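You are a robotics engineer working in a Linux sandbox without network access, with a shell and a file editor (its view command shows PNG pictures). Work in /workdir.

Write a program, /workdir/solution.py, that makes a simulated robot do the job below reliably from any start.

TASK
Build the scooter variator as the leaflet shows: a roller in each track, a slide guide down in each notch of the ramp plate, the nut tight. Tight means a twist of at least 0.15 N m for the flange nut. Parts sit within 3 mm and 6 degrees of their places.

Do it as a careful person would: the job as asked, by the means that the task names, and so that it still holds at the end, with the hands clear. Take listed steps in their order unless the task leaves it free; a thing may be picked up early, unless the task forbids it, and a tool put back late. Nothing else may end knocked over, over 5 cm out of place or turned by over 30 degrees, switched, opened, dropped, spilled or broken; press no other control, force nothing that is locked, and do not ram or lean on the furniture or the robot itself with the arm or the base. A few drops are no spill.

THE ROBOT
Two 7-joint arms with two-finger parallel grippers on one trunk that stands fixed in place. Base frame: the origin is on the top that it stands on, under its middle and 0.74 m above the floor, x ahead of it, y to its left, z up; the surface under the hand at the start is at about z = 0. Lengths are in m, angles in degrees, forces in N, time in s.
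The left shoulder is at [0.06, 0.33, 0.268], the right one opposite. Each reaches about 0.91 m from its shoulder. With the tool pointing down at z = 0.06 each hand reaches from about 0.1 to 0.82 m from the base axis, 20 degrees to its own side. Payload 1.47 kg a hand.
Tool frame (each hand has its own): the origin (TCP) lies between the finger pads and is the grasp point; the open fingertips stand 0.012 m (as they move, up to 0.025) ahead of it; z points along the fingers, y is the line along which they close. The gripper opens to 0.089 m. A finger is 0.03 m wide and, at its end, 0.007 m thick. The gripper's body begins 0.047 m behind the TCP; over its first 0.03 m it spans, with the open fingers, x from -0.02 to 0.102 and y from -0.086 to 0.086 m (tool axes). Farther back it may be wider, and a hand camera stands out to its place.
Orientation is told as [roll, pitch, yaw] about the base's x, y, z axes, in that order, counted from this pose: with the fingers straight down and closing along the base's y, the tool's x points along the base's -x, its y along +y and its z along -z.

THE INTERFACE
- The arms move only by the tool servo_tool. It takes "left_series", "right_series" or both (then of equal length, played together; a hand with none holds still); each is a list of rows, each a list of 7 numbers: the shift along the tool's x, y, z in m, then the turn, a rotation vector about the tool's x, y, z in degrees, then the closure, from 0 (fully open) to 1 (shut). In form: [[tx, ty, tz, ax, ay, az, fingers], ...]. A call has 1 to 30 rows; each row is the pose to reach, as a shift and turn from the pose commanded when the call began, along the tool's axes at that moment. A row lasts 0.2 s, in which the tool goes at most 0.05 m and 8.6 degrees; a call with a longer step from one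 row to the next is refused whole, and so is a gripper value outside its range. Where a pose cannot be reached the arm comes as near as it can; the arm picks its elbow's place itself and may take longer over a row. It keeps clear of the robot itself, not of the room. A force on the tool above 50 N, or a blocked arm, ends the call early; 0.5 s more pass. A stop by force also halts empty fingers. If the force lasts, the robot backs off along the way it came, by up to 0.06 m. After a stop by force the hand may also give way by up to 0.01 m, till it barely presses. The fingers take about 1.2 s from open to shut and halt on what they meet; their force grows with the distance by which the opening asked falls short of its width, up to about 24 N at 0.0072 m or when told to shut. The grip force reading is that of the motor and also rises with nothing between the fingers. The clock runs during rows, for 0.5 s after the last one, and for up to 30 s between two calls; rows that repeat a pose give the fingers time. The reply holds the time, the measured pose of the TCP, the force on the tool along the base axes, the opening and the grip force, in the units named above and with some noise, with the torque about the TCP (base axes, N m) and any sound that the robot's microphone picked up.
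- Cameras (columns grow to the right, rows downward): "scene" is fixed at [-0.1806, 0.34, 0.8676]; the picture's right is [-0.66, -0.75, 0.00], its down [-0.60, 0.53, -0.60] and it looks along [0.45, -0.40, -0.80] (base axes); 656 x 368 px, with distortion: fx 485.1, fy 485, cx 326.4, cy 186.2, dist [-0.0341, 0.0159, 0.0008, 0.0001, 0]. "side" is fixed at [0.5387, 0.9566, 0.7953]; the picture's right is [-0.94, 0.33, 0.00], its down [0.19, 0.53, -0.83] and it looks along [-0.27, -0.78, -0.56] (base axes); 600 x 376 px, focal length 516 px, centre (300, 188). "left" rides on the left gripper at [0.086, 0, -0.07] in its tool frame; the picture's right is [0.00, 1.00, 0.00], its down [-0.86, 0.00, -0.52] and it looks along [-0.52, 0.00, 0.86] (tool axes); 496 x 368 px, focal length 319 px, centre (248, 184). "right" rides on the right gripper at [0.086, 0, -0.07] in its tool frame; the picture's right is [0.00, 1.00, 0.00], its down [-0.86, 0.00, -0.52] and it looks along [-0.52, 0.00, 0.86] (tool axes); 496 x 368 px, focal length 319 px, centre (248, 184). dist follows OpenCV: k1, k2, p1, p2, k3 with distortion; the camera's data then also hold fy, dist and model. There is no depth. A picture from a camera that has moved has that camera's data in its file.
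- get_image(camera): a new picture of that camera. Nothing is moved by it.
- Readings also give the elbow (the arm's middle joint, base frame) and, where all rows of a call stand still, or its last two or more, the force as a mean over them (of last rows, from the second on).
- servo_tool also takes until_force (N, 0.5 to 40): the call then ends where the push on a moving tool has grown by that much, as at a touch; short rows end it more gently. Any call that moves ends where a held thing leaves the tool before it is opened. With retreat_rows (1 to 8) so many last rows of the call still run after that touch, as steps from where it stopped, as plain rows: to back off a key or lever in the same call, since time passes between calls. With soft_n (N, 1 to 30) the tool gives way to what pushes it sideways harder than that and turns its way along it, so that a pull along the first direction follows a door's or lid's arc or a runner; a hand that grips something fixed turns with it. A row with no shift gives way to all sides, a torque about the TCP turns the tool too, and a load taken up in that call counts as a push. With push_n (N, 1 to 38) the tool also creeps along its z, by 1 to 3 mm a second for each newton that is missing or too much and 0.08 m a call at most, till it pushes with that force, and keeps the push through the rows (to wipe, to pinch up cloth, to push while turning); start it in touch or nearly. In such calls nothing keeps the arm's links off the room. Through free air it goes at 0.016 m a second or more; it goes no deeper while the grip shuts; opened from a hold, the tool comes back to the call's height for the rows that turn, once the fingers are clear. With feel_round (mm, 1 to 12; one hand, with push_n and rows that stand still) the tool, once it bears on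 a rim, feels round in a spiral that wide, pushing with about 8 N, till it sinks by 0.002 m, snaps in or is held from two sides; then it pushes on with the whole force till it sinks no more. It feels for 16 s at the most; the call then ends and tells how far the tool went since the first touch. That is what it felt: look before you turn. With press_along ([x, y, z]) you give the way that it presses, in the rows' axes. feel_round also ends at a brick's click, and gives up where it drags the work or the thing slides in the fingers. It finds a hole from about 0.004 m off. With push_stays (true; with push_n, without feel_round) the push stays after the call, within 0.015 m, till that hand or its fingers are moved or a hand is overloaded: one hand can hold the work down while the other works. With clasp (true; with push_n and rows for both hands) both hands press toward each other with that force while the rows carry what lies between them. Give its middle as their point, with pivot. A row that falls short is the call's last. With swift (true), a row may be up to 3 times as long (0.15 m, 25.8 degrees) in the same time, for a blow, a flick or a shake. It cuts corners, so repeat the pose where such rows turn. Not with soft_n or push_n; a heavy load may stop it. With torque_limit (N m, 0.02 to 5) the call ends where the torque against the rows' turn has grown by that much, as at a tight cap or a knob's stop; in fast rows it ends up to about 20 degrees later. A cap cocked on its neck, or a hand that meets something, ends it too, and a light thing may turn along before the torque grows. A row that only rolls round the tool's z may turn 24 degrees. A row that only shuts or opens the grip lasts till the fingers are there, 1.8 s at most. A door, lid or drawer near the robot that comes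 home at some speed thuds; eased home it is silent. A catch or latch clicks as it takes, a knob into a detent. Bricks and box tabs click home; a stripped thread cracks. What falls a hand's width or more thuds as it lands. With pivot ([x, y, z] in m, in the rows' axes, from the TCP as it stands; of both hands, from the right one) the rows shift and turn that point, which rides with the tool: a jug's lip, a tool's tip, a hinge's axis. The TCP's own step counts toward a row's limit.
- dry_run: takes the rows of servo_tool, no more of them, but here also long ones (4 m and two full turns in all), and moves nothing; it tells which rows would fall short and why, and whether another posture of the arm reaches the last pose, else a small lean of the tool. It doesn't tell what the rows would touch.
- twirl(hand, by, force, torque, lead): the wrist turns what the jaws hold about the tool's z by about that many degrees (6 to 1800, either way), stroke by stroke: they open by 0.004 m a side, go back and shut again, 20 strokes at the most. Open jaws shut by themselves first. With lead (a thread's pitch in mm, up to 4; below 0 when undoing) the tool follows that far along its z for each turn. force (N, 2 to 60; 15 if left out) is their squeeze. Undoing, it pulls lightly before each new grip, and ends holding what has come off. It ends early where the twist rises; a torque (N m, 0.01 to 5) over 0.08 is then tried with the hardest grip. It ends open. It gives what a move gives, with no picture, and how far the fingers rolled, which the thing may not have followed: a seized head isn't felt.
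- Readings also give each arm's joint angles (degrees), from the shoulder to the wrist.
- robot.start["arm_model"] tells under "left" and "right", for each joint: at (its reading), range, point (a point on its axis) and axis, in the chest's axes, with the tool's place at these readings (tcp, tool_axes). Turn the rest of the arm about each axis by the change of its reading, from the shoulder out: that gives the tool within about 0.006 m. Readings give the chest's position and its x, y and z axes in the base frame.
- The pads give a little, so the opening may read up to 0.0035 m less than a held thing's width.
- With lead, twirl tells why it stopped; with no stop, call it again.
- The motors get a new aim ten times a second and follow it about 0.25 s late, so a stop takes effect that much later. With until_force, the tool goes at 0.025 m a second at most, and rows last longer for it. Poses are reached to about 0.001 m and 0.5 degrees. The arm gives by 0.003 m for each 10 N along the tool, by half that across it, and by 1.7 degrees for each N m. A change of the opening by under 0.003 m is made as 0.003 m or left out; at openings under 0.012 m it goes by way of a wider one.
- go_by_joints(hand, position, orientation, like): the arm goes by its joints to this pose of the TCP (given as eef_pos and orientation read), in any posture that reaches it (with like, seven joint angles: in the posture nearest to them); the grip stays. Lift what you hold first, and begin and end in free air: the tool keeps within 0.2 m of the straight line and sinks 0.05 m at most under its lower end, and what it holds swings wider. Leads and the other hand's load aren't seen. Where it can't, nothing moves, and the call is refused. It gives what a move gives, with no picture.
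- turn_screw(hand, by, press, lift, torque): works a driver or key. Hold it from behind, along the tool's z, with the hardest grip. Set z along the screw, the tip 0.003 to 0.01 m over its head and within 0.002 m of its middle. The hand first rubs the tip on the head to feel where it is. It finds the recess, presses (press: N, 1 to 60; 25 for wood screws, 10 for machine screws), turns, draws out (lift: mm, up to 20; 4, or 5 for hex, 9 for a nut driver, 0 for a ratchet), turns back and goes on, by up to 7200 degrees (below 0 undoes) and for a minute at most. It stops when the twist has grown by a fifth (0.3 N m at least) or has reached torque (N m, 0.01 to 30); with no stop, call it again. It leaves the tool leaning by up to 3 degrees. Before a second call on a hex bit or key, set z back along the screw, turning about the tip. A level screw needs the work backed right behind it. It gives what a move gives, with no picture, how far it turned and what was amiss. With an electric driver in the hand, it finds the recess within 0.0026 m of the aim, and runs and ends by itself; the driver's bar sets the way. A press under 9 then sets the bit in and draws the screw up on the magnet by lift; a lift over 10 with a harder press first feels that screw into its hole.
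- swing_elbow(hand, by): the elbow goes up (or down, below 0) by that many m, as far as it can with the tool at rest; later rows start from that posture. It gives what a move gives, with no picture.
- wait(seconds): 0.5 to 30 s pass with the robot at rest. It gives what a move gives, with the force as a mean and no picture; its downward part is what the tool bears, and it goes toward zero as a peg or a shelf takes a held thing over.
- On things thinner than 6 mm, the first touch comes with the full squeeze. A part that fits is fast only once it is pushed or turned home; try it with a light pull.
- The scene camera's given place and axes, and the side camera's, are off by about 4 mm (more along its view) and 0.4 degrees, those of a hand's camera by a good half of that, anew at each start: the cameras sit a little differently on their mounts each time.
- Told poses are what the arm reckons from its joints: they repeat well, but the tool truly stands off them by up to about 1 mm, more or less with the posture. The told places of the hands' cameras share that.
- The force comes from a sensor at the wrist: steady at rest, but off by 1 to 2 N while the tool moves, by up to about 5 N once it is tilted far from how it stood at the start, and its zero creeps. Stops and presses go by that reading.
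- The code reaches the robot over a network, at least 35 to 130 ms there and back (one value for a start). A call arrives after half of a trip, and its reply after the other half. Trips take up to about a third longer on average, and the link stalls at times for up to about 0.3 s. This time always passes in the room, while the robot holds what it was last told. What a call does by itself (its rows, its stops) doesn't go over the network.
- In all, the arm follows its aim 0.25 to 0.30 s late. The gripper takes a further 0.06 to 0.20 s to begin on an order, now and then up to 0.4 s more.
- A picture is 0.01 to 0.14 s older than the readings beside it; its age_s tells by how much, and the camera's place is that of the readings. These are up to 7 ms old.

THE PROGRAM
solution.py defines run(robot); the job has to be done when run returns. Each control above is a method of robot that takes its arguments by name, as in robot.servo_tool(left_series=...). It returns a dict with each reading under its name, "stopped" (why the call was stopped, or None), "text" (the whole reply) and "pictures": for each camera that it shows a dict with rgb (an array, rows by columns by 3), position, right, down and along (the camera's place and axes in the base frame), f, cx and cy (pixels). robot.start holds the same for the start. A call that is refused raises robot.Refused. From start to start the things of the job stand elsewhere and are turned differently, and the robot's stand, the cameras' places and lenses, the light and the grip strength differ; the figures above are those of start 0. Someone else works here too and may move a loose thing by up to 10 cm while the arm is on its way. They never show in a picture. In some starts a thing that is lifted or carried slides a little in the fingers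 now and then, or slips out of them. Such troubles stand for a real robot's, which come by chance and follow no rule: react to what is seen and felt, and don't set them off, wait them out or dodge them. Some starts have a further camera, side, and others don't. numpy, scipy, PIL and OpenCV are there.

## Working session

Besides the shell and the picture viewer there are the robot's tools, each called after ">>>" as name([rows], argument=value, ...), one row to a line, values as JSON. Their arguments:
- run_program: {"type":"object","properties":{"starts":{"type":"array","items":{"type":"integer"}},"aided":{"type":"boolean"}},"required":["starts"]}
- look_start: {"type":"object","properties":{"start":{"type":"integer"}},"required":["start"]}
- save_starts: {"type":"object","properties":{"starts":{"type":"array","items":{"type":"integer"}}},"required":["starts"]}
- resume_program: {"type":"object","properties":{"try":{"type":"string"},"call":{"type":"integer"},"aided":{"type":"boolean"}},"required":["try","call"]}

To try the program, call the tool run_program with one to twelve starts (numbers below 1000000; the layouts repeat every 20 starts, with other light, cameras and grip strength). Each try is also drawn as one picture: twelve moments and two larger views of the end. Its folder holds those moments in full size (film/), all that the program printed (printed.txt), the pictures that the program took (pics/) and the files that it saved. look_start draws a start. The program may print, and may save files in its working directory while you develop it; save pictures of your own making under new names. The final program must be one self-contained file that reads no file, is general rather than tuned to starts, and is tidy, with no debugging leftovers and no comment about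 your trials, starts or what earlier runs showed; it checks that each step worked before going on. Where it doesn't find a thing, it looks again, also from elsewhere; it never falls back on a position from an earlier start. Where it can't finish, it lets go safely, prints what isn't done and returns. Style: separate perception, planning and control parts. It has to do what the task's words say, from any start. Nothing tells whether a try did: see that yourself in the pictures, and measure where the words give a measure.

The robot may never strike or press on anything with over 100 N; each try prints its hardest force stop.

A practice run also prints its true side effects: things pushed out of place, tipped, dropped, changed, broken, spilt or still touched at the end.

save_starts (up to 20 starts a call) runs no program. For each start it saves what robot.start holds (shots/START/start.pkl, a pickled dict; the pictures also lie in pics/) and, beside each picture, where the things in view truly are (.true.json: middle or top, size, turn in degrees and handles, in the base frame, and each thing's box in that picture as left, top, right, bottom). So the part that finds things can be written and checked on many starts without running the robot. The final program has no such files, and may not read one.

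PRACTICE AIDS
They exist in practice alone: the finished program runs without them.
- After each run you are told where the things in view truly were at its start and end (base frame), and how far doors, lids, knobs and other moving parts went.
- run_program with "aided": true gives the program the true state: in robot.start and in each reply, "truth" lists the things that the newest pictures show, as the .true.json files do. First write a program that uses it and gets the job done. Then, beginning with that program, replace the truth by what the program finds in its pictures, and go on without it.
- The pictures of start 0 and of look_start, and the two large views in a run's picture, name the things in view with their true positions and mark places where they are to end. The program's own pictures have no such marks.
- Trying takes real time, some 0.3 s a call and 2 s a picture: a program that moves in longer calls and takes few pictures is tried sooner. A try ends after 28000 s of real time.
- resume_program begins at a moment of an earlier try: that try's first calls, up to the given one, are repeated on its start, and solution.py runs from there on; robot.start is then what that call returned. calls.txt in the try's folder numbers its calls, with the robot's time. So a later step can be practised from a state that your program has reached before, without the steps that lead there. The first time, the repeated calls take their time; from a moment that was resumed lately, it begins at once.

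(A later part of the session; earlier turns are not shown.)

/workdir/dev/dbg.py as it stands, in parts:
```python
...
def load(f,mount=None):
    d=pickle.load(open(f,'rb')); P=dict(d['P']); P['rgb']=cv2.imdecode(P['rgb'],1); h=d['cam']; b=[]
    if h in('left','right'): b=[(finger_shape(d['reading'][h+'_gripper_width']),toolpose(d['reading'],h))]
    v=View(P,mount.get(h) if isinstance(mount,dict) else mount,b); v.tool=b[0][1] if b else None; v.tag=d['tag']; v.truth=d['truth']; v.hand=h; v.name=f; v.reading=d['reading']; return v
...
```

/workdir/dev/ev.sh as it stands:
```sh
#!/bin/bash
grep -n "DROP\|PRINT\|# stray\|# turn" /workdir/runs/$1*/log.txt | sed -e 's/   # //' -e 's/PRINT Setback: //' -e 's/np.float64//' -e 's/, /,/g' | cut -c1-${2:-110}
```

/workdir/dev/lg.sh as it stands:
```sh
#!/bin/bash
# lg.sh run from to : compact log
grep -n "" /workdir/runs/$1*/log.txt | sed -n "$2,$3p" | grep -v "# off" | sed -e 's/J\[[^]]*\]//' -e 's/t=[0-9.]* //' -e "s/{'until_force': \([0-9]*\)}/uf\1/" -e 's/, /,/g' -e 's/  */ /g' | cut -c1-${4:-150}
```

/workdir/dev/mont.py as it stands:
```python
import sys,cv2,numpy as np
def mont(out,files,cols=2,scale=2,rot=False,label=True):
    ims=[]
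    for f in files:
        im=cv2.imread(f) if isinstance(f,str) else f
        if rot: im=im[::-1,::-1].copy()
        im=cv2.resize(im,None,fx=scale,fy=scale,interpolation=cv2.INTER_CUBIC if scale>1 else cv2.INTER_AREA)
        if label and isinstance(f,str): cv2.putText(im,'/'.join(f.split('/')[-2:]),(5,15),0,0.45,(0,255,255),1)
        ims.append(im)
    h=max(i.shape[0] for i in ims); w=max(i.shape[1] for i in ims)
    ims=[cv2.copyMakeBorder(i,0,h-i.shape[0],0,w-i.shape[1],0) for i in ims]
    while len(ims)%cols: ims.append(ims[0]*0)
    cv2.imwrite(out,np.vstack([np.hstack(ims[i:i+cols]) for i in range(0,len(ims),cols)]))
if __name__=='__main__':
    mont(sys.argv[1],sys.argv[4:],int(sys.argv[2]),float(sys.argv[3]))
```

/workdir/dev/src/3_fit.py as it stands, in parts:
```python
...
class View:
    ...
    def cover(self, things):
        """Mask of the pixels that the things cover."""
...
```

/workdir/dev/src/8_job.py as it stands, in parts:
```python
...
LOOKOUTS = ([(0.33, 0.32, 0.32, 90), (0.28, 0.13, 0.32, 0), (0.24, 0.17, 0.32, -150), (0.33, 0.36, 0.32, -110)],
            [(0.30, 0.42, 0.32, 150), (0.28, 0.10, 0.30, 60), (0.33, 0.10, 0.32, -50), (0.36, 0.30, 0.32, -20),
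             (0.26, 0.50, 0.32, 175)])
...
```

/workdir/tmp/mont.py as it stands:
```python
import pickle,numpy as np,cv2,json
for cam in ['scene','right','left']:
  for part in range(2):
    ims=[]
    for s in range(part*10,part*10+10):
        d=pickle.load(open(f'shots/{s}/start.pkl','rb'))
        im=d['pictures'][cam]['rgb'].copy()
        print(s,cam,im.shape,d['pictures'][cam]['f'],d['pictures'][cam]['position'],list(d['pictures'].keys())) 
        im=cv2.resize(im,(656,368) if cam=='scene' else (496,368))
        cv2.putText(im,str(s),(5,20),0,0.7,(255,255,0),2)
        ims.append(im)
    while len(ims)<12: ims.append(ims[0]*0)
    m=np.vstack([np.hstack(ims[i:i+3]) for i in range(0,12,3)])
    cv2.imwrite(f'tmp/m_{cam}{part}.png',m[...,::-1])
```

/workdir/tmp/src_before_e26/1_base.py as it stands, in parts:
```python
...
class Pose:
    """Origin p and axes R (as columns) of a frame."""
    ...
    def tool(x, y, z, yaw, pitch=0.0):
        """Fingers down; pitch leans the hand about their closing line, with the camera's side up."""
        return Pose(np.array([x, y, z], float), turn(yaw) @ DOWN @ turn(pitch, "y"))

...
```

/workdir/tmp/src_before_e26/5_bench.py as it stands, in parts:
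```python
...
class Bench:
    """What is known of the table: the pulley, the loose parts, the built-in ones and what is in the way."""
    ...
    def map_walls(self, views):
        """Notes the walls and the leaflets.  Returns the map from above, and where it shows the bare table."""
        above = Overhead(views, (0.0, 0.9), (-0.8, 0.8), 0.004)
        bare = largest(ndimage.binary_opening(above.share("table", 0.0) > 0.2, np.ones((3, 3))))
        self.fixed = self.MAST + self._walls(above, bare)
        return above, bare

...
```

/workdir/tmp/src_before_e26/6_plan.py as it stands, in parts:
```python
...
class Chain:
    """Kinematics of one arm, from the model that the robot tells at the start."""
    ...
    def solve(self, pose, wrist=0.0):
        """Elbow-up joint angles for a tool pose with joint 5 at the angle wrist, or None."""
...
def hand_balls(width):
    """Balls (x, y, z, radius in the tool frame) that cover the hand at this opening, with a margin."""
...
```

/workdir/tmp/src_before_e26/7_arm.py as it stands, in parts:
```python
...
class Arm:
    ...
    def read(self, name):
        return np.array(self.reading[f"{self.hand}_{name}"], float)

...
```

View /workdir/runs/037_start38/film.png

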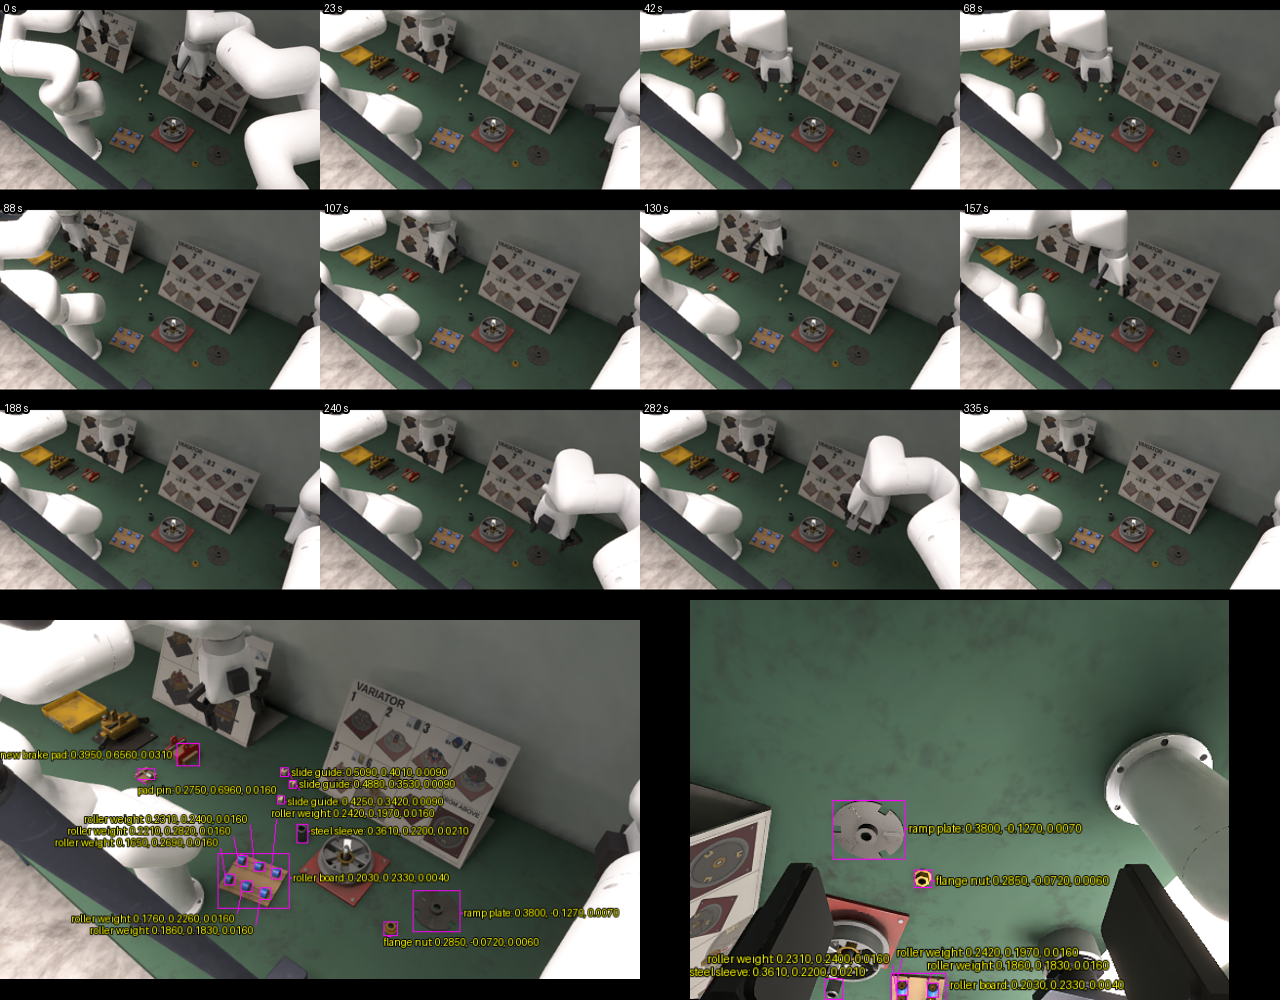

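```bash
cd /workdir && ls runs/037_start38 | head -20; ls runs/037_start38/pics | head; ls runs/037_start38/film | head -40; ls shots; cat dev/dbg.py
```

```text
calls.txt
film
film.png
log.txt
pics
printed.txt
solution.py
v001.pkl
v002.pkl
v003.pkl
v004.pkl
v005.pkl
v006.pkl
v007.pkl
v008.pkl
v009.pkl
v010.pkl
v011.pkl
v012.pkl
v013.pkl
000_left.json
000_left.png
000_right.json
000_right.png
000_scene.json
000_scene.png
000_side.json
000_side.png
004_left.json
004_left.png
00_0s.png
01_23s.png
02_42s.png
03_68s.png
04_88s.png
05_107s.png
06_130s.png
07_157s.png
08_188s.png
09_240s.png
10_282s.png
11_335s.png
0
1
10
11
12
13
14
15
16
17
18
19
2
3
4
5
6
7
8
9
import sys,os,glob,pickle,time,numpy as np,cv2
sys.path.insert(0,'/workdir/dev')
from mont import mont
np.set_printoptions(precision=4,suppress=True,linewidth=170)
for _f in sorted(glob.glob('/workdir/dev/src/[1-8]*.py')): exec(compile(open(_f).read(),_f,'exec'))
def toolpose(o,h): return Pose(np.array(o[h+'_eef_pos']),Rotation.from_euler('xyz',o[h+'_orientation'],degrees=True).as_matrix()@DOWN)
def draw(view,things,scale=2,crop=None,gain=1):
    im=cv2.resize(np.clip(view.rgb[...,::-1]*float(gain),0,255).astype(np.uint8),None,fx=scale,fy=scale,interpolation=cv2.INTER_CUBIC); al=[]
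    for shape,pose in things:
        px=view.edges(shape,pose)[1]; al.append(px)
        for u in (px+0.5)*scale-0.5: cv2.circle(im,tuple((u*16).astype(int)),14,(0,0,255),-1,cv2.LINE_AA,4)
    if crop:
        c=((np.vstack(al).mean(0) if len(np.vstack(al)) else view.centre)*scale).astype(int)+crop; im=cv2.copyMakeBorder(im,crop,crop,crop,crop,0); c=np.clip(c,crop,[im.shape[1]-crop,im.shape[0]-crop]); im=im[c[1]-crop:c[1]+crop,c[0]-crop:c[0]+crop].copy()
    return im
def label(im,t): cv2.putText(im,str(t),(4,14),0,0.45,(0,255,255),1); return im
def load(f,mount=None):
    d=pickle.load(open(f,'rb')); P=dict(d['P']); P['rgb']=cv2.imdecode(P['rgb'],1); h=d['cam']; b=[]
    if h in('left','right'): b=[(finger_shape(d['reading'][h+'_gripper_width']),toolpose(d['reading'],h))]
    v=View(P,mount.get(h) if isinstance(mount,dict) else mount,b); v.tool=b[0][1] if b else None; v.tag=d['tag']; v.truth=d['truth']; v.hand=h; v.name=f; v.reading=d['reading']; return v
def loadall(d,tag='',mount=None): return [v for v in (load(f,mount) for f in sorted(glob.glob(d+'/v*.pkl'))) if v.tag.startswith(tag)]
def sheet(V,out='tmp/a.png',cols=4,scale=1): mont(out,[label(np.ascontiguousarray(v.rgb[:368,:496,::-1]),v.name[5:]+' '+v.tag) for v in V],cols,scale)
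KIND={'steel sleeve':'sleeve','roller weight':'roller','ramp plate':'plate','slide guide':'guide','flange nut':'nut'}
KD={'sleeve':SLEEVE,'roller':ROLLER,'plate':PLATE,'guide':GUIDE,'nut':NUT}; SH={k:v.shape for k,v in KD.items()}
def truepose(t):
    k=KIND[t['name']]; p=Pose.level(*t['centre'],t['yaw'])
    if k=='roller' and t['tilt']>45: p=Pose(p.p,p.R@turn(90,'x'))
    return p
def truths(V):
    T={}
    for v in V:
        for t in v.truth or []:
            if t['name'] in KIND: T[(t['name'],tuple(t['centre']))]=(KIND[t['name']],truepose(t))
    return list(T.values())
RUNS=sorted(glob.glob('/workdir/runs/01[234]_*'))
def cal(d):
    c=pickle.load(open('/workdir/tmp/cal.pkl','rb'))[d]; return {h:Pose(*c[h][:2]) for h in c},{h:Pose(*c[h][2:]) for h in c}
def runcal(d):
    f='/workdir/tmp/cal_'+os.path.basename(d)+'.pkl'
    if os.path.exists(f): c=pickle.load(open(f,'rb')); return {h:Pose(*c[h][:2]) for h in c},{h:Pose(*c[h][2:]) for h in c}
    P,M={}, {}; A=[v for v in map(load,sorted(glob.glob(d+'/v*.pkl'))[:20]) if v.tag.startswith(('calib','look_into'))]
    for h in('left','right'):
        V=[v for v in A if v.hand==h][:4]; P[h],s,M[h]=calibrate(V,Pose.level(*np.mean([v.tool.p[:2] for v in V],0),0,0))
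    pickle.dump({h:(P[h].p,P[h].R,M[h].p,M[h].R) for h in P},open(f,'wb')); return P,M
import re,types
def offjob(d,line=None,tags=('look_over','survey')):
    """A Job for planning offline, with the bench of the run's last survey before this log line."""
    n=int(d.split('start')[-1]); st=pickle.load(open(f'/workdir/shots/{n%20}/start.pkl','rb'))
    job=Job(types.SimpleNamespace(start=st,Refused=KeyError)); P,Mt=runcal(d); L=open(d+'/log.txt').read().splitlines()[:line]
    pics=[int(m[1]) for l in L if (m:=re.match(r'\d+ picture (\d+) \w+ (look_over|survey)',l))]; last=[pics.pop()]
    while pics and last[-1]-pics[-1]==1: last.append(pics.pop())
    job.bench.pulley=P['left']
    for a in job.arms:
        job.pulley[a]=P[a.hand]; a.mount=Mt[a.hand]; s=a.chain.side; a.aim=Pose.tool(0.33,s*0.36,0.32,-110*s)
        a.reading=dict(st); a.reading.update({a.hand+'_joint angles':a.chain.solve(a.aim),a.hand+'_eef_pos':a.aim.p,a.hand+'_orientation':[0,0,-110*s],a.hand+'_gripper_width':0.03})
    job.views=[load(d+f'/v{i:03d}.pkl',Mt) for i in last]
    return job
def why(arm,joints,balls):
    pts,_,R=arm.chain.forward(joints); links,lr=arm.chain.balls(joints); hand=pts[:,7:]+balls[:,:3]@R.transpose(0,2,1); obs=arm.planner.obstacles()+[TABLE,arm.planner.own_column]; out=[]
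    for name,c,r in (('link',links[:,1:],lr[1:]),('hand',hand,balls[:,3])):
        g=np.array([(distances([o],c)-r).min(0) for o in (obs[:-1] if name=='link' else obs)]); i,j=np.unravel_index(g.argmin(),g.shape); out.append(f'{name}{j} ob{i}/{len(obs)} {g.min()*1e3:.0f}')
    return out
```

>>> save_starts(starts=[38,18])

```text
shots/38: start.pkl, pics/000_scene.true.json, pics/000_right.true.json, pics/000_left.true.json, pics/000_side.true.json
shots/18: start.pkl, pics/000_scene.true.json, pics/000_right.true.json, pics/000_left.true.json, pics/000_side.true.json
```

```bash
cd /workdir && cat > tmp/v1.py <<'EOF'
exec(open('dev/dbg.py').read())
import json
for d in sorted(glob.glob('runs/0[23]*_start*'),key=lambda d:int(d.split('start')[-1])):
    out=[]
    for c in('scene','side'):
        f=d+f'/pics/000_{c}.json'
        if os.path.exists(f): j=json.load(open(f)); out.append((c,np.round(j['position'],2).tolist()))
    n=int(d.split('start')[-1])
    if n not in globals().setdefault('seen',set()): seen.add(n); print(n,out)
ims=[cv2.imread(f) for f in ['runs/037_start38/pics/000_side.png','runs/037_start38/pics/000_scene.png','shots/18/pics/000_side.png','shots/18/pics/000_scene.png']]
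ims=[cv2.resize(i,(800,480)) for i in ims]
mont('tmp/a.png',ims,2,1)
EOF
python3 tmp/v1.py
```

```text
0 [('scene', [-0.18, 0.34, 0.87]), ('side', [0.54, 0.96, 0.8])]
2 [('scene', [0.48, 0.6, 0.62]), ('side', [-0.24, 0.33, 0.82])]
5 [('scene', [0.53, 0.85, 1.0]), ('side', [0.06, 0.77, 0.53])]
12 [('scene', [-0.09, 0.39, 0.91]), ('side', [0.54, 0.58, 0.82])]
15 [('scene', [-0.02, 0.42, 0.84]), ('side', [0.32, -0.52, 0.84])]
16 [('scene', [0.01, 0.75, 0.76]), ('side', [0.36, 1.38, 1.21])]
17 [('scene', [-0.1, 0.5, 0.66]), ('side', [0.61, 0.51, 0.69])]
18 [('scene', [0.01, 0.94, 0.62]), ('side', [0.61, 0.86, 0.62])]
19 [('scene', [-0.02, 0.39, 0.9]), ('side', [0.5, 0.55, 0.65])]
21 [('scene', [-0.12, 0.39, 0.83]), ('side', [0.55, 0.58, 0.69])]
22 [('scene', [0.5, 0.45, 0.78]), ('side', [-0.17, 0.34, 0.8])]
23 [('scene', [-0.09, 0.47, 0.82]), ('side', [0.52, 1.32, 1.01])]
24 [('scene', [-0.1, -0.01, 0.79]), ('side', [0.51, 0.55, 0.68])]
25 [('scene', [0.13, 0.72, 0.66]), ('side', [-0.16, -0.5, 0.81])]
26 [('scene', [0.62, 0.41, 0.94]), ('side', [0.04, 0.14, 1.09])]
27 [('scene', [-0.07, 0.5, 0.89]), ('side', [0.01, 0.88, 0.37])]
28 [('scene', [-0.06, 0.29, 0.86]), ('side', [0.59, -0.51, 0.8])]
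29 [('scene', [-0.08, 0.34, 0.85]), ('side', [0.58, 0.54, 0.65])]
30 [('scene', [0.61, 0.36, 0.82]), ('side', [0.09, 0.03, 1.04])]
31 [('scene', [-0.13, 0.42, 0.8]), ('side', [0.54, 0.51, 0.75])]
32 [('scene', [0.56, 1.0, 0.87]), ('side', [0.02, 0.02, 1.04])]
33 [('scene', [0.05, 0.8, 0.73]), ('side', [0.02, 0.06, 1.02])]
34 [('scene', [0.03, 0.75, 0.74]), ('side', [-0.02, -0.07, 1.04])]
35 [('scene', [-0.04, 0.45, 0.8]), ('side', [0.53, -0.52, 0.8])]
36 [('scene', [-0.06, 0.37, 0.92]), ('side', [0.11, 0.82, 0.35])]
37 [('scene', [-0.03, 0.34, 0.83]), ('side', [0.44, -0.46, 0.83])]
38 [('scene', [-0.19, -0.24, 0.88]), ('side', [-0.05, 0.88, 0.63])]
```

View /workdir/tmp/a.png

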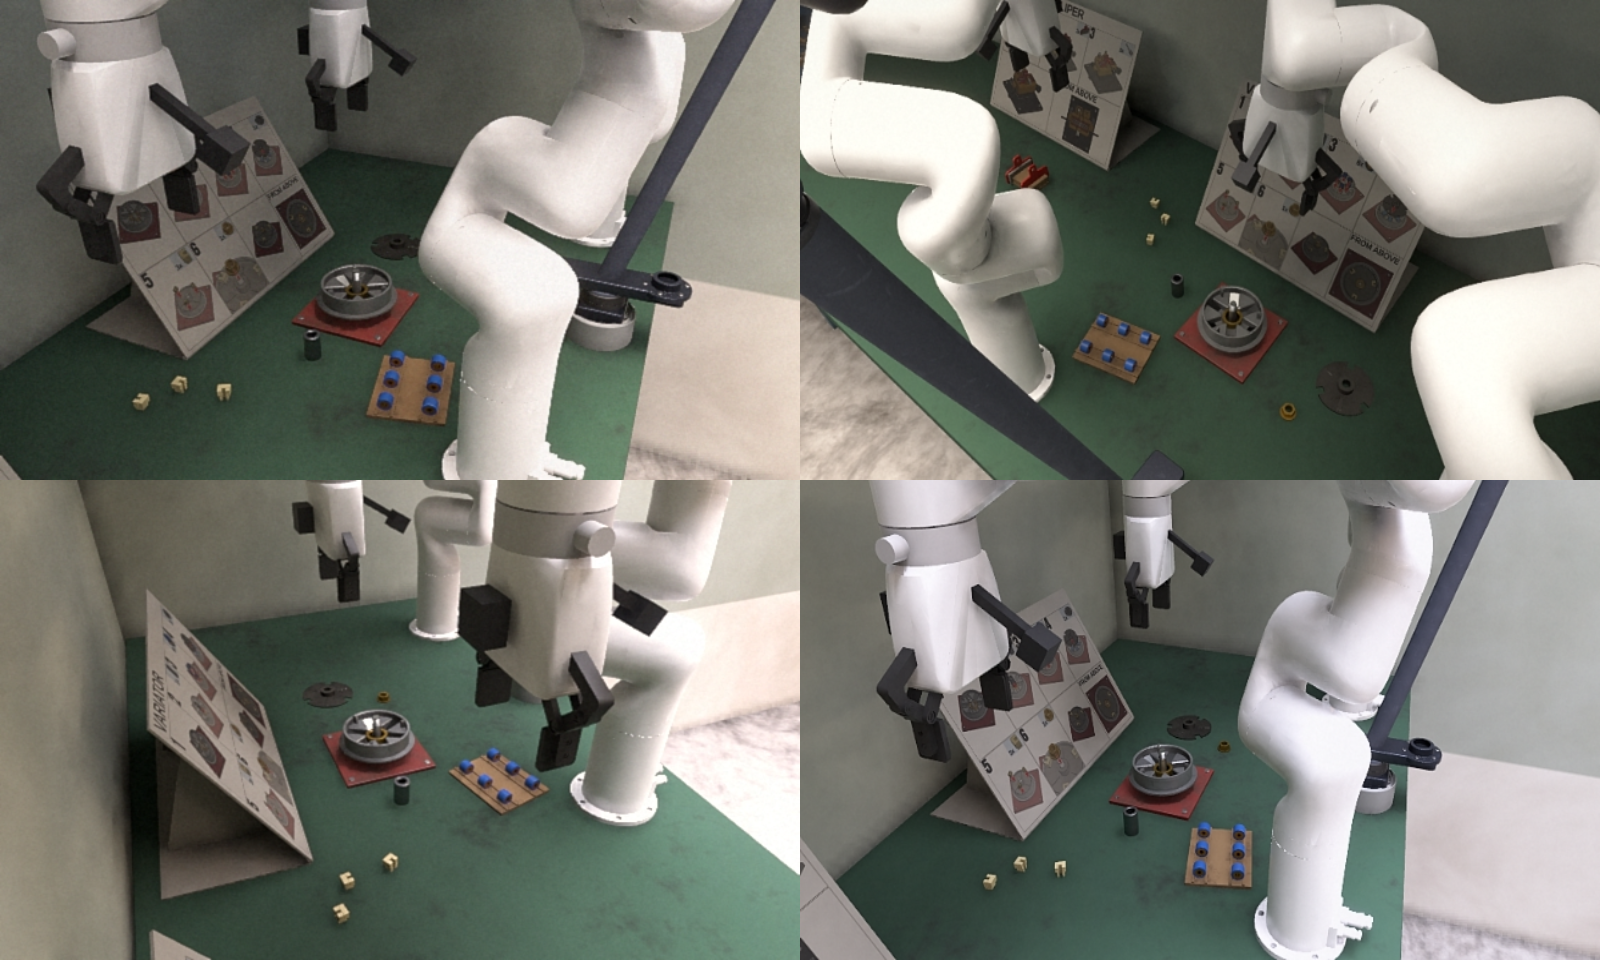

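```bash
cd /workdir && cat > tmp/v2.py <<'EOF'
exec(open('dev/dbg.py').read())
seen=set()
for d in sorted(glob.glob('runs/0[0-3]*_start*'),reverse=True):
    n=int(d.split('start')[-1])
    if n%20 in seen or not os.path.exists(d+'/v006.pkl'): continue
    try: V=[v for v in map(load,sorted(glob.glob(d+'/v*.pkl'))[:8]) if v.tag.startswith(('look_over','survey'))]
    except Exception as e: continue
    if len(V)<4: continue
    seen.add(n%20)
    b=Bench([]); b.map_walls(V); w=b.fixed[3:6]
    print(n,len(V),'front',-w[0][0,3].round(3),'right',w[1][0,3].round(3),'left',-w[2][0,3].round(3))
st=pickle.load(open('shots/38/start.pkl','rb')); c=Chain(st,'right')
print(st['right_elbow'],st['left_elbow'],c.shoulder)
for x,y,z,yaw in sum(LOOKOUTS,[]):
    q=c.solve(Pose.tool(x,-y,z,-yaw)); C,r=c.cover(q,hand_balls(0.089)); i=(C[0,:,1]-r).argmin()
    print((x,y,z,yaw),q.round(),'elbow',C[0,3].round(3),'min y',(C[0,i,1]-r[i]).round(3),i)
C,r=c.cover(np.array([36, -46, 4, 140, 3, 87, 49.]),hand_balls(0.089)); print(C[0,3],(C[0,:,1]-r).min())
EOF
python3 tmp/v2.py
```

```text
38 8 front 0.732 right -0.532 left 0.796
37 8 front 0.74 right -0.636 left 0.796
36 8 front 0.744 right -0.636 left 0.796
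35 8 front 0.74 right -0.636 left 0.796
34 6 front 0.748 right -0.636 left 0.796
33 6 front 0.692 right -0.532 left 0.796
32 6 front 0.732 right -0.636 left 0.796
31 6 front 0.744 right -0.644 left 0.796
30 6 front 0.748 right -0.74 left 0.796
29 6 front 0.744 right -0.736 left 0.796
28 6 front 0.74 right -0.732 left 0.796
27 6 front 0.744 right -0.636 left 0.796
26 6 front 0.744 right -0.588 left 0.796
25 6 front 0.74 right -0.636 left 0.796
24 6 front 0.648 right -0.744 left 0.796
23 6 front 0.744 right -0.636 left 0.796
22 6 front 0.696 right -0.728 left 0.796
21 6 front 0.744 right -0.684 left 0.796
19 6 front 0.692 right -0.732 left 0.796
0 6 front 0.692 right -0.636 left 0.796
[0.11, -0.2749, 0.556] [0.0139, 0.2311, 0.545] [ 0.06   -0.3302  0.268 ]
(0.33, 0.32, 0.32, 90) [  2. -41.  -0. 137.   0.  84. -88.] elbow [-0.094 -0.336  0.523] min y -0.45 0
(0.28, 0.13, 0.32, 0) [  42.  -36.   -0.  134.    0.   82. -138.] elbow [-0.035 -0.417  0.537] min y -0.527 3
(0.24, 0.17, 0.32, -150) [ 42. -47.  -0. 140.   0.  87.  72.] elbow [-0.075 -0.45   0.505] min y -0.56 3
(0.33, 0.36, 0.32, -110) [ -6. -41.  -0. 137.   0.  84.  64.] elbow [-0.092 -0.313  0.524] min y -0.475 53
(0.3, 0.42, 0.32, 150) [-21. -44.  -0. 138.   0.  86. -51.] elbow [-0.096 -0.272  0.514] min y -0.518 29
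(0.28, 0.1, 0.3, 60) [ 46. -32.  -0. 134.   0.  78. -74.] elbow [-0.015 -0.409  0.545] min y -0.519 3
(0.33, 0.1, 0.32, -50) [ 40. -24.  -0. 125.   0.  79. 170.] elbow [ 0.005 -0.377  0.557] min y -0.487 3
(0.36, 0.3, 0.32, -20) [  6. -35.  -0. 133.   0.  82. 166.] elbow [-0.064 -0.343  0.538] min y -0.453 3
(0.26, 0.5, 0.32, 175) [-40. -43.  -0. 138.   0.  85. -45.] elbow [-0.063 -0.226  0.518] min y -0.608 29
[-0.0832 -0.4298  0.5093] -0.5398031160998976
```

```bash
cd /workdir && dev/ev.sh 037_start37 140; grep -n "# loose" runs/037_start37/log.txt | sed -e 's/, /,/g' | cut -c1-260 | tail -14
```

```text
67:DROP sleeve pulley [0.3691 0.015  0.1553]
70:the sleeve slipped out of the fingers.
98:stray sleeve [382.3,-21.9,44.6] [90.4,29.3,65.1] 0.15
99:stray sleeve [378.5,6.3,48.7] [49.3,94.2,93.3] 0.11
100:stray sleeve [376.4,9.5,49.2] [38.6,97.4,90.6] 0.13
101:stray sleeve [353.0,17.5,46.4] [91.7,1.8,1.3] 0.19
102:stray sleeve [338.6,16.8,55.6] [56.6,85.2,88.2] 0.38
103:stray sleeve [338.6,17.1,54.9] [26.4,92.8,62.6] 0.39
104:stray sleeve [327.5,-10.1,50.1] [68.7,72.9,70.7] 0.12
105:stray sleeve [328.0,-16.4,50.3] [80.3,64.4,84.5] 0.12
106:stray sleeve [338.5,-34.6,44.6] [37.3,104.0,104.3] 0.08
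107:stray sleeve [354.8,-37.5,52.8] [89.2,-0.1,-0.1] 0.13
108:stray sleeve [373.0,-32.9,50.2] [87.2,36.4,34.7] 0.13
109:stray sleeve [379.4,-28.3,43.9] [79.9,45.5,44.9] 0.12
121:turn ('left','[339.0,16.8,79.0] [94.9,153.0,0.0]',(0.0415),0.006,0)
154:turn ('left','[267.4,210.7,28.5] [34.8,-120.3,18.4]',(0.024),0.006,-90)
257:DROP roller pulley [ 0.3906 -0.0103  0.1358]
260:the roller slipped out of the fingers.
294:stray roller [391.0,-7.4,54.1] [29.7,109.8,108.8] 0.51
495:DROP roller pulley [ 0.3335 -0.0327  0.1365]
498:the roller slipped out of the fingers.
532:stray roller [325.9,9.3,46.2] [76.7,31.5,73.1] 0.19
600:the roller doesn't go down into its place.
663:stray roller [327.2,7.9,46.4] [35.5,-21.3,5.2] 0.37
675:turn ('left','[328.7,6.5,71.9] [173.3,-22.8,30.5]',(0.024),0.002,0)
710:turn ('right','[267.5,202.6,29.0] [-1.0,-124.8,-0.5]',(0.0192),0.006,-89)
860:DROP ramp plate path [ 0.3034 -0.2049  0.117 ]
863:the ramp plate slipped out of the fingers.
961:DROP slide guide table [ 0.4478 -0.1002  0.1226]
964:the slide guide slipped out of the fingers.
996:stray slide guide [309.8,-5.2,56.6] [50.9,-52.0,-70.4] 0.09
997:stray slide guide [314.6,26.8,51.3] [-81.9,36.9,-31.4] 0.11
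998:stray slide guide [321.9,-55.6,55.8] [79.0,43.7,41.0] 0.1
999:stray slide guide [306.8,-38.1,51.4] [-49.3,64.1,-12.4] 0.1
1026:DROP slide guide pulley [0.391  0.0333 0.1342]
1029:the slide guide slipped out of the fingers.
1082:stray slide guide [327.5,37.5,52.9] [-82.3,45.3,-47.2] 0.13
1083:stray slide guide [306.9,-39.4,53.8] [64.2,80.0,89.7] 0.08
1094:turn ('right','[452.3,-275.5,31.2] [-148.2,62.0,45.6]',(0.0164),0.006,90)
1112:stopped (right hand): the held thing left the tool; the commanded pose is now the measured one.
1167:stray slide guide [314.3,-7.6,66.0] [-99.0,-12.0,141.4] 0.1
1168:stray slide guide [311.6,21.3,54.8] [-105.0,33.0,103.1] 0.11
1169:stray slide guide [312.4,-10.9,59.9] [-55.3,-57.6,78.1] 0.09
1170:stray slide guide [324.8,-55.0,52.0] [44.7,103.6,105.9] 0.08
1222:turn ('left','[363.3,181.0,38.7] [17.7,144.9,-5.5]',(0.0161),0.006,90)
1287:stopped (left hand): the held thing left the tool; the commanded pose is now the measured one.
1319:stray slide guide [311.9,-10.6,52.4] [80.8,11.1,-8.8] 0.31
1320:stray slide guide [310.0,18.8,55.1] [-106.9,40.0,102.3] 0.09
1321:stray slide guide [310.1,-27.9,53.5] [-17.3,80.7,14.8] 0.13
1322:stray slide guide [360.2,-8.9,57.4] [74.3,-57.7,-59.5] 0.14
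1333:turn ('left','[338.5,253.1,32.8] [159.4,40.7,-49.0]',(0.0118),0.006,90)
1385:the slide guide isn't where it was seen.
1441:stray slide guide [321.2,32.1,50.7] [-79.7,-160.1,-1.8] 0.11
1442:stray slide guide [308.1,-41.3,54.6] [25.4,81.2,71.8] 0.11
1452:turn ('right','[261.4,198.2,31.5] [-18.7,149.3,4.9]',(0.013),0.006,78)
1503:DROP slide guide table [0.2522 0.1991 0.1229]
1506:the slide guide slipped out of the fingers.
1558:stray slide guide [314.4,-10.1,53.0] [-1.4,-1.0,-179.8] 0.55
1559:stray slide guide [308.4,-17.9,55.3] [-20.8,-114.8,-115.4] 0.16
1560:stray slide guide [330.6,-59.0,54.9] [-62.6,66.0,15.5] 0.11
1561:stray slide guide [360.8,-10.7,56.5] [-0.2,87.5,-1.4] 0.15
1616:the slide guide isn't where it was seen.
1650:stray slide guide [312.6,-9.0,53.7] [91.7,8.6,-8.0] 0.27
1651:stray slide guide [309.2,24.9,56.3] [-65.2,79.5,-74.2] 0.1
1652:stray slide guide [314.5,-34.8,59.0] [109.6,30.1,-112.2] 0.07
1653:stray slide guide [376.6,25.6,53.5] [-0.6,-2.0,60.0] 0.59
1666:turn ('left','[523.6,470.3,37.3] [0.0,180.0,0.0]',(0.0137),0.002,0)
1679:the fingers missed the slide guide.
1733:stray slide guide [306.2,-37.5,53.8] [62.2,80.3,87.6] 0.08
1734:stray slide guide [322.0,32.3,51.3] [-81.1,-159.5,-2.6] 0.12
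1735:stray slide guide [315.7,-11.0,53.1] [0.2,-2.9,-179.9] 0.6
1747:the slide guide isn't where it was seen.
1798:stray slide guide [314.2,-10.0,52.9] [2.7,0.2,179.4] 0.51
1799:stray slide guide [306.0,19.6,52.0] [-53.0,85.8,-91.0] 0.1
1800:stray slide guide [314.7,-17.7,64.2] [-90.3,10.5,10.7] 0.14
1801:stray slide guide [376.5,25.4,53.2] [-1.1,-0.9,60.2] 0.6
1814:the slide guide isn't where it was seen.
1866:stray slide guide [328.9,34.3,45.0] [-101.1,12.0,67.8] 0.11
1867:stray slide guide [311.9,-40.3,50.0] [-39.0,81.7,20.9] 0.09
1868:stray slide guide [377.8,25.2,53.5] [-1.1,-1.4,59.8] 0.61
1878:the slide guide isn't where it was seen.
1929:stray slide guide [314.2,-10.1,53.0] [2.6,0.9,179.7] 0.54
1930:stray slide guide [320.3,34.3,55.2] [47.9,75.8,-44.2] 0.09
1931:stray slide guide [308.4,-17.6,55.3] [-20.0,-113.9,-120.1] 0.14
1932:stray slide guide [376.6,25.6,53.2] [-0.3,-1.8,59.9] 0.6
1942:the slide guide isn't where it was seen.
1995:stray slide guide [309.9,-38.5,52.7] [48.5,97.0,96.3] 0.1
1996:stray slide guide [329.6,36.2,54.1] [-97.2,19.4,74.1] 0.11
2007:the slide guide isn't where it was seen.
2059:stray slide guide [314.4,-9.9,53.0] [-0.2,-0.3,-180.0] 0.59
2060:stray slide guide [376.6,25.6,53.4] [-0.4,-1.7,59.8] 0.59
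2061:stray slide guide [312.2,25.5,49.8] [60.7,169.4,-1.3] 0.1
2062:stray slide guide [315.2,-17.7,65.0] [-90.7,10.6,11.2] 0.16
2072:turn None
2073:no hand can take the slide guide.
2075:PRINT Not done: 1 x slide guide,1 x flange nut.
892:   # loose [('ramp p',[321,-198,8],0.51),('flange',[194,89,6],0.5),('slide ',[449,-102,9],0.47),('slide ',[484,66,9],0.43),('slide ',[247,88,9],0.35)]
995:   # loose [('flange',[194,89,6],0.51),('slide ',[483,69,9],0.47),('slide ',[446,-265,7],0.44),('slide ',[248,88,9],0.35)]
1081:   # loose [('flange',[192,88,8],0.41),('slide ',[247,89,9],0.38),('slide ',[444,-268,7],0.4),('slide ',[373,179,17],0.36)]
1166:   # loose [('flange',[192,88,7],0.41),('slide ',[247,89,9],0.4),('slide ',[374,179,17],0.36),('slide ',[405,-436,8],0.31)]
1318:   # loose [('flange',[194,89,6],0.52),('slide ',[344,255,7],0.43),('slide ',[404,-435,8],0.33)]
1440:   # loose [('flange',[192,89,8],0.43),('slide ',[270,200,8],0.39),('slide ',[406,-440,9],0.31)]
1557:   # loose [('flange',[192,89,8],0.43),('slide ',[250,204,9],0.39),('slide ',[405,-437,7],0.33)]
1649:   # loose [('flange',[193,90,7],0.56),('slide ',[535,469,9],0.25)]
1732:   # loose [('flange',[191,88,7],0.39),('slide ',[541,621,8],0.21)]
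1797:   # loose [('flange',[191,89,7],0.41),('slide ',[501,668,7],0.21)]
1865:   # loose [('flange',[191,89,7],0.43),('slide ',[268,575,8],0.26)]
1928:   # loose [('flange',[192,88,8],0.41),('slide ',[537,-140,10],0.26)]
1994:   # loose [('flange',[193,90,9],0.44),('slide ',[532,-118,9],0.16)]
2058:   # loose [('flange',[192,89,9],0.41),('slide ',[541,-210,10],0.19)]
```

View /workdir/runs/037_start37/film.png

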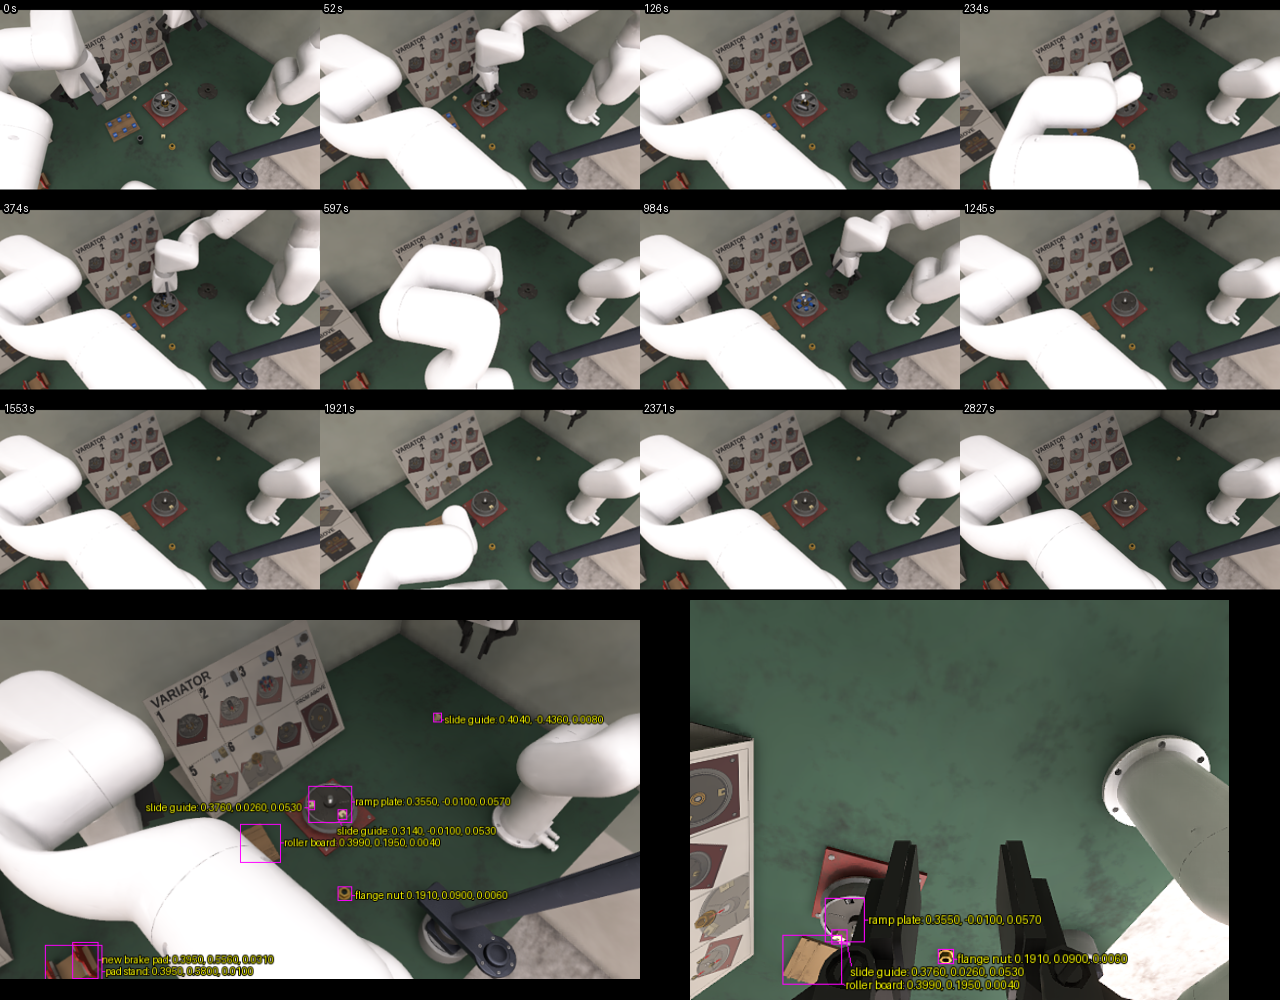

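```bash
cd /workdir && dev/lg.sh 037_start37 1372 1386 150; echo; dev/lg.sh 037_start37 1602 1617 150; echo; dev/lg.sh 037_start37 1654 1680 150; echo;  dev/lg.sh 037_start37 1094 1112 150; echo; dev/lg.sh 037_start37 1266 1287 150; grep -n "# settle\|# calib\|# pulley" runs/037_start37/log.txt | sed -e 's/ *# settle//' | tr '\n' ' '
```

```text
1372:919 go_by l [0.2499,0.2501,0.1148] [0.0,0.1,-180.0] F[0.9,-0.6,0.0] w=0.0216 
1373:920 servo l [0.25,0.25,0.1148] [-0.1,0.1,-180.0] F[0.8,-0.6,0.1] w=0.0284 
1374:921 picture 257 left examine slide guide
1375: # locate slide guide [260.1,247.7,8.0] [68.3,-70.8,-70.8] 0.04
1376: # settle slide guide 0.04
1377:922 go_by l [0.33,0.3603,0.3202] [0.1,-0.1,-110.0] F[0.6,-0.6,0.0] w=0.0284 
1378:923 go_by r [0.2489,0.2493,0.1221] [0.4,-0.4,115.6] F[1.1,-0.5,0.2] w=0.0884 
1379:924 servo r [0.2501,0.2498,0.1225] [0.4,-0.4,115.6] F[1.3,-0.3,0.4] w=0.0276 
1380:925 servo r [0.2503,0.2492,0.0859] [0.4,-0.4,115.6] F[1.2,-0.5,0.4] w=0.0276 uf8 
1382:926 picture 258 right examine slide guide
1383: # locate slide guide [264.6,243.3,11.7] [73.7,88.0,49.0] 0.04
1384: # settle slide guide 0.03
1385: # PRINT Setback: the slide guide isn't where it was seen.
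1386:927 servo r [0.25,0.2499,0.1158] [0.3,-0.5,115.6] F[1.1,-0.3,0.6] w=0.0276 

1602:1086 picture 314 left look_into_pulley
1603: # seated slide guide d[-0.1,0.3,-0.2] r[0.2,-0.7,-0.3] 0.66
1604:1087 go_by l [0.3303,0.3592,0.3202] [-0.2,-0.2,-110.3] F[0.9,-0.7,0.4] w=0.0224 
1605:1088 go_by r [0.4054,-0.437,0.1152] [0.2,0.1,60.3] F[1.4,-0.2,0.3] w=0.0884 
1606:1089 servo r [0.4053,-0.437,0.115] [0.1,0.2,59.9] F[1.4,-0.2,0.3] w=0.028 
1607:1090 picture 315 right examine slide guide
1608: # locate slide guide [403.4,-438.5,8.5] [0.0,0.0,-35.3] 0.65
1609: # settle slide guide 0.66
1610:1091 go_by r [0.4033,-0.4384,0.1224] [0.1,0.0,144.9] F[1.3,-0.2,0.5] w=0.028 
1611:1092 servo r [0.4029,-0.438,0.0622] [0.1,0.0,144.8] F[1.4,-0.2,0.5] w=0.028 uf8 
1613:1093 picture 316 right examine slide guide
1614: # locate slide guide [403.1,-439.0,9.3] [-82.7,25.9,-28.3] 0.41
1615: # settle slide guide 0.26
1616: # PRINT Setback: the slide guide isn't where it was seen.
1617:1094 servo r [0.4033,-0.4382,0.1147] [0.1,0.0,144.8] F[1.4,-0.2,0.4] w=0.028 

1654:1122 go_by r [0.3303,-0.3603,0.32] [-0.1,0.2,109.9] F[1.3,0.0,0.4] w=0.0884 
1655:1123 go_by l [0.5352,0.4686,0.1148] [0.0,-0.1,-150.1] F[0.3,-0.6,-0.3] w=0.0884 
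1656:1124 servo l [0.5353,0.4685,0.115] [0.0,0.0,-150.1] F[0.7,-0.8,0.3] w=0.028 
1657:1125 picture 329 left examine slide guide
1658: # locate slide guide [533.3,459.7,8.5] [0.0,0.0,-60.9] 0.08
1659: # settle slide guide 0.08
1660:1126 go_by l [0.535,0.4675,0.1547] [0.0,0.1,-150.6] F[0.6,-0.8,0.7] w=0.028 
1661:1127 go_by l [0.535,0.4678,0.1547] [0.0,-0.1,149.7] F[0.8,-0.8,0.1] w=0.028 
1662:1128 go_by l [0.5358,0.4679,0.1151] [0.0,-0.1,149.9] F[0.7,-0.6,0.2] w=0.028 
1663:1129 picture 330 left examine slide guide
1664: # locate slide guide [539.7,471.1,8.4] [-47.2,-54.0,71.3] 0.29
1665: # settle slide guide 0.43
1666: # turn ('left','[523.6,470.3,37.3] [0.0,180.0,0.0]',np.float64(0.0137),0.002,0)
1667:1130 go_by l [0.5359,0.4677,0.1558] [0.0,-0.1,149.9] F[0.9,-0.6,0.0] w=0.028 
1668:1131 go_by l [0.5232,0.4702,0.1651] [0.1,-0.2,-0.3] F[1.0,-0.4,0.5] w=0.028 
1669:1132 go_by l [0.5232,0.47,0.1251] [0.0,0.0,0.2] F[0.4,-0.8,-0.1] w=0.028 
1670:1133 servo l [0.5234,0.4698,0.125] [0.0,0.0,0.2] F[0.6,-0.7,0.0] w=0.018 
1671:1134 servo l [0.5236,0.4694,0.0651] [0.1,0.0,0.2] F[0.8,-0.7,0.1] w=0.018 uf8 
1673:1135 servo l [0.5236,0.4701,0.0521] [0.1,0.0,0.2] F[0.7,-0.6,0.1] w=0.018 
1675:1136 servo l [0.5232,0.4696,0.0375] [0.1,0.0,0.2] F[-0.2,-0.7,1.0] w=0.018 uf6 
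1677:1137 servo l [0.5232,0.4696,0.0374] [0.1,0.0,0.2] F[0.8,-0.9,0.3] w=0.0 
1678:1138 servo l [0.5232,0.4696,0.0374] [0.1,0.0,0.2] F[0.8,-0.9,0.0] w=0.018 
1679: # PRINT Setback: the fingers missed the slide guide.
1680:1139 servo l [0.5233,0.4697,0.1151] [0.1,0.0,0.2] F[0.9,-0.7,0.1] w=0.018 

1094: # turn ('right','[452.3,-275.5,31.2] [-148.2,62.0,45.6]',np.float64(0.0164),0.006,90)
1095:711 go_by r [0.4527,-0.2753,0.1196] [-0.2,-34.2,134.8] F[0.5,1.2,1.3] w=0.028 
1096:712 servo r [0.4526,-0.2753,0.1196] [-0.2,-34.2,134.7] F[0.4,1.1,1.2] w=0.028 
1097:713 servo r [0.4521,-0.2755,0.0618] [-0.1,-34.2,134.7] F[0.5,1.1,1.3] w=0.028 uf8 
1099:714 servo r [0.4521,-0.2751,0.0487] [-0.1,-34.2,134.7] F[0.5,1.5,1.4] w=0.028 
1101:715 servo r [0.4521,-0.2753,0.0313] [-0.2,-34.2,134.7] F[0.5,1.2,1.2] w=0.028 uf6 
1103:716 servo r [0.452,-0.2755,0.0313] [-0.1,-34.2,134.7] F[0.5,1.1,1.4] w=0.016 
1104:717 picture 210 right take slide guide
1105: # grip slide guide [ 4.2 0.1 27.9] d[-1.2,0.2,-0.0] r[-0.0,-0.0,-0.0] 0.43
1106:718 servo r [0.4523,-0.2761,0.0508] [-0.1,-34.2,134.7] F[0.4,1.2,1.1] w=0.016 uf15 
1108:719 servo r [0.452,-0.2759,0.1188] [-0.2,-34.2,134.7] F[0.5,1.2,0.9] w=0.016 
1110:720 go_by r [0.4051,-0.2784,0.1025] [18.4,-20.4,127.0] F[0.9,0.3,0.9] w=0.016 
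1111:721 go_by r [0.3856,-0.2853,0.0972] [24.4,-5.7,126.9] F[0.8,0.2,0.7] w=0.0 stopped (right hand): the held thing left the tool; the commanded pose
1112: # PRINT Setback: stopped (right hand): the held thing left the tool; the commanded pose is now the measured one.

1266:837 go_by l [0.227,0.1822,0.1189] [10.2,29.8,-122.4] F[0.7,-0.8,-0.1] w=0.016 
1267:838 go_by_joints REFUSED it found no way there; nothing moved {'hand': 'left','position': [0.22494736578756588,0.16765309194145733,0.107789096992
1268:839 go_by_joints REFUSED it found no way there; nothing moved {'hand': 'left','position': [0.22863489705457643,0.17909321439647946,0.112891057576
1269:840 go_by l [0.2281,0.1823,0.1158] [10.3,37.2,-130.3] F[0.5,-0.8,0.0] w=0.016 
1270:841 go_by l [0.2286,0.1795,0.1127] [9.0,44.0,-139.6] F[0.8,-0.3,-0.8] w=0.016 
1271:842 go_by_joints REFUSED it found no way there; nothing moved {'hand': 'left','position': [0.22494736578756588,0.16765309194145733,0.107789096992
1272:843 go_by_joints REFUSED it found no way there; nothing moved {'hand': 'left','position': [0.22787886113190658,0.17438364418158048,0.110667692516
1273:844 go_by l [0.229,0.1803,0.213] [0.0,-0.2,-92.7] F[0.6,-0.7,-0.1] w=0.016 
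1274:845 go_by l [0.2247,0.168,0.2079] [0.0,-0.1,-94.5] F[0.6,-0.7,0.0] w=0.016 
1275:846 go_by_joints REFUSED it found no way there; nothing moved {'hand': 'left','position': [0.22494736578756588,0.16765309194145733,0.107789096992
1276:847 go_by l [0.2309,0.176,0.1492] [11.8,31.1,-119.4] F[0.6,-0.5,-0.1] w=0.016 
1277:848 go_by_joints REFUSED it found no way there; nothing moved {'hand': 'left','position': [0.22494736578756588,0.16765309194145733,0.107789096992
1278:849 go_by l [0.2304,0.1726,0.1292] [10.7,44.8,-137.2] F[0.6,-0.7,-0.2] w=0.016 
1279:850 go_by_joints REFUSED it found no way there; nothing moved {'hand': 'left','position': [0.22494736578756588,0.16765309194145733,0.107789096992
1280:851 go_by_joints REFUSED it found no way there; nothing moved {'hand': 'left','position': [0.22852425606146354,0.17002321883305618,0.118895187743
1281:852 go_by l [0.332,0.2303,0.17] [0.1,0.1,-70.2] F[0.6,-0.8,0.2] w=0.016 
1282:853 go_by l [0.3327,0.2311,0.1699] [0.1,0.1,-70.2] F[0.5,-1.1,0.4] w=0.016 
1283:854 go_by_joints REFUSED it found no way there; nothing moved {'hand': 'left','position': [0.22494736578756588,0.16765309194145733,0.107789096992
1284:855 go_by l [0.2595,0.1815,0.1247] [9.1,27.4,-113.2] F[0.6,-0.5,-0.2] w=0.016 
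1285:856 go_by_joints REFUSED it found no way there; nothing moved {'hand': 'left','position': [0.22494736578756588,0.16765309194145733,0.107789096992
1286:857 go_by l [0.2371,0.1746,0.1122] [8.2,42.1,-135.7] F[0.7,-0.7,-0.1] w=0.0 stopped (left hand): the held thing left the tool; the commanded pose
1287: # PRINT Setback: stopped (left hand): the held thing left the tool; the commanded pose is now the measured one.
18:   # pulley [355.4, -9.7, 0.0] [0.0, 0.0, -0.1] 0.48 27:   # calib [356.7, -11.1, 0.0] [0.0, 0.0, -0.0] 0.54 37:   # calib [355.3, -10.4, 0.0] [0.0, 0.0, -0.2] 0.52 44: sleeve 0.51 50: sleeve 0.51 114: sleeve 0.45 120: sleeve 0.38 149: sleeve 0.43 153: sleeve 0.38 197: sleeve 0.52 203: sleeve 0.55 236: roller 0.55 242: roller 0.77 299: roller 0.55 305: roller 0.68 343: roller 0.57 349: roller 0.7 386: roller 0.55 392: roller 0.7 429: roller 0.53 435: roller 0.73 472: roller 0.55 478: roller 0.8 538: roller 0.56 544: roller 0.7 668: roller 0.27 674: roller 0.3 705: roller 0.69 709: roller 0.68 744: roller 0.56 750: roller 0.6 788: roller 0.51 794: roller 0.56 840: ramp plate 0.77 846: ramp plate 0.72 898: ramp plate 0.73 904: ramp plate 0.7 943: slide guide 0.6 949: slide guide 0.69 1005: slide guide 0.57 1011: slide guide 0.74 1089: slide guide 0.63 1093: slide guide 0.61 1176: slide guide 0.61 1182: slide guide 0.75 1217: slide guide 0.64 1221: slide guide 0.6 1328: slide guide 0.67 1332: slide guide 0.63 1376: slide guide 0.04 1384: slide guide 0.03 1447: slide guide 0.69 1451: slide guide 0.66 1484: slide guide 0.65 1491: slide guide 0.71 1567: slide guide 0.59 1573: slide guide 0.77 1609: slide guide 0.66 1615: slide guide 0.26 1659: slide guide 0.08 1665: slide guide 0.43 1742: slide guide 0.07 1746: slide guide 0.03 1807: slide guide 0.07 1813: slide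 guide 0.21 1873: slide guide 0.31 1877: slide guide 0.13 1937: slide guide 0.15 1941: slide guide 0.29 2002: slide guide 0.32 2006: slide guide 0.04 2067: slide guide 0.15 2071: slide guide 0.33 
```

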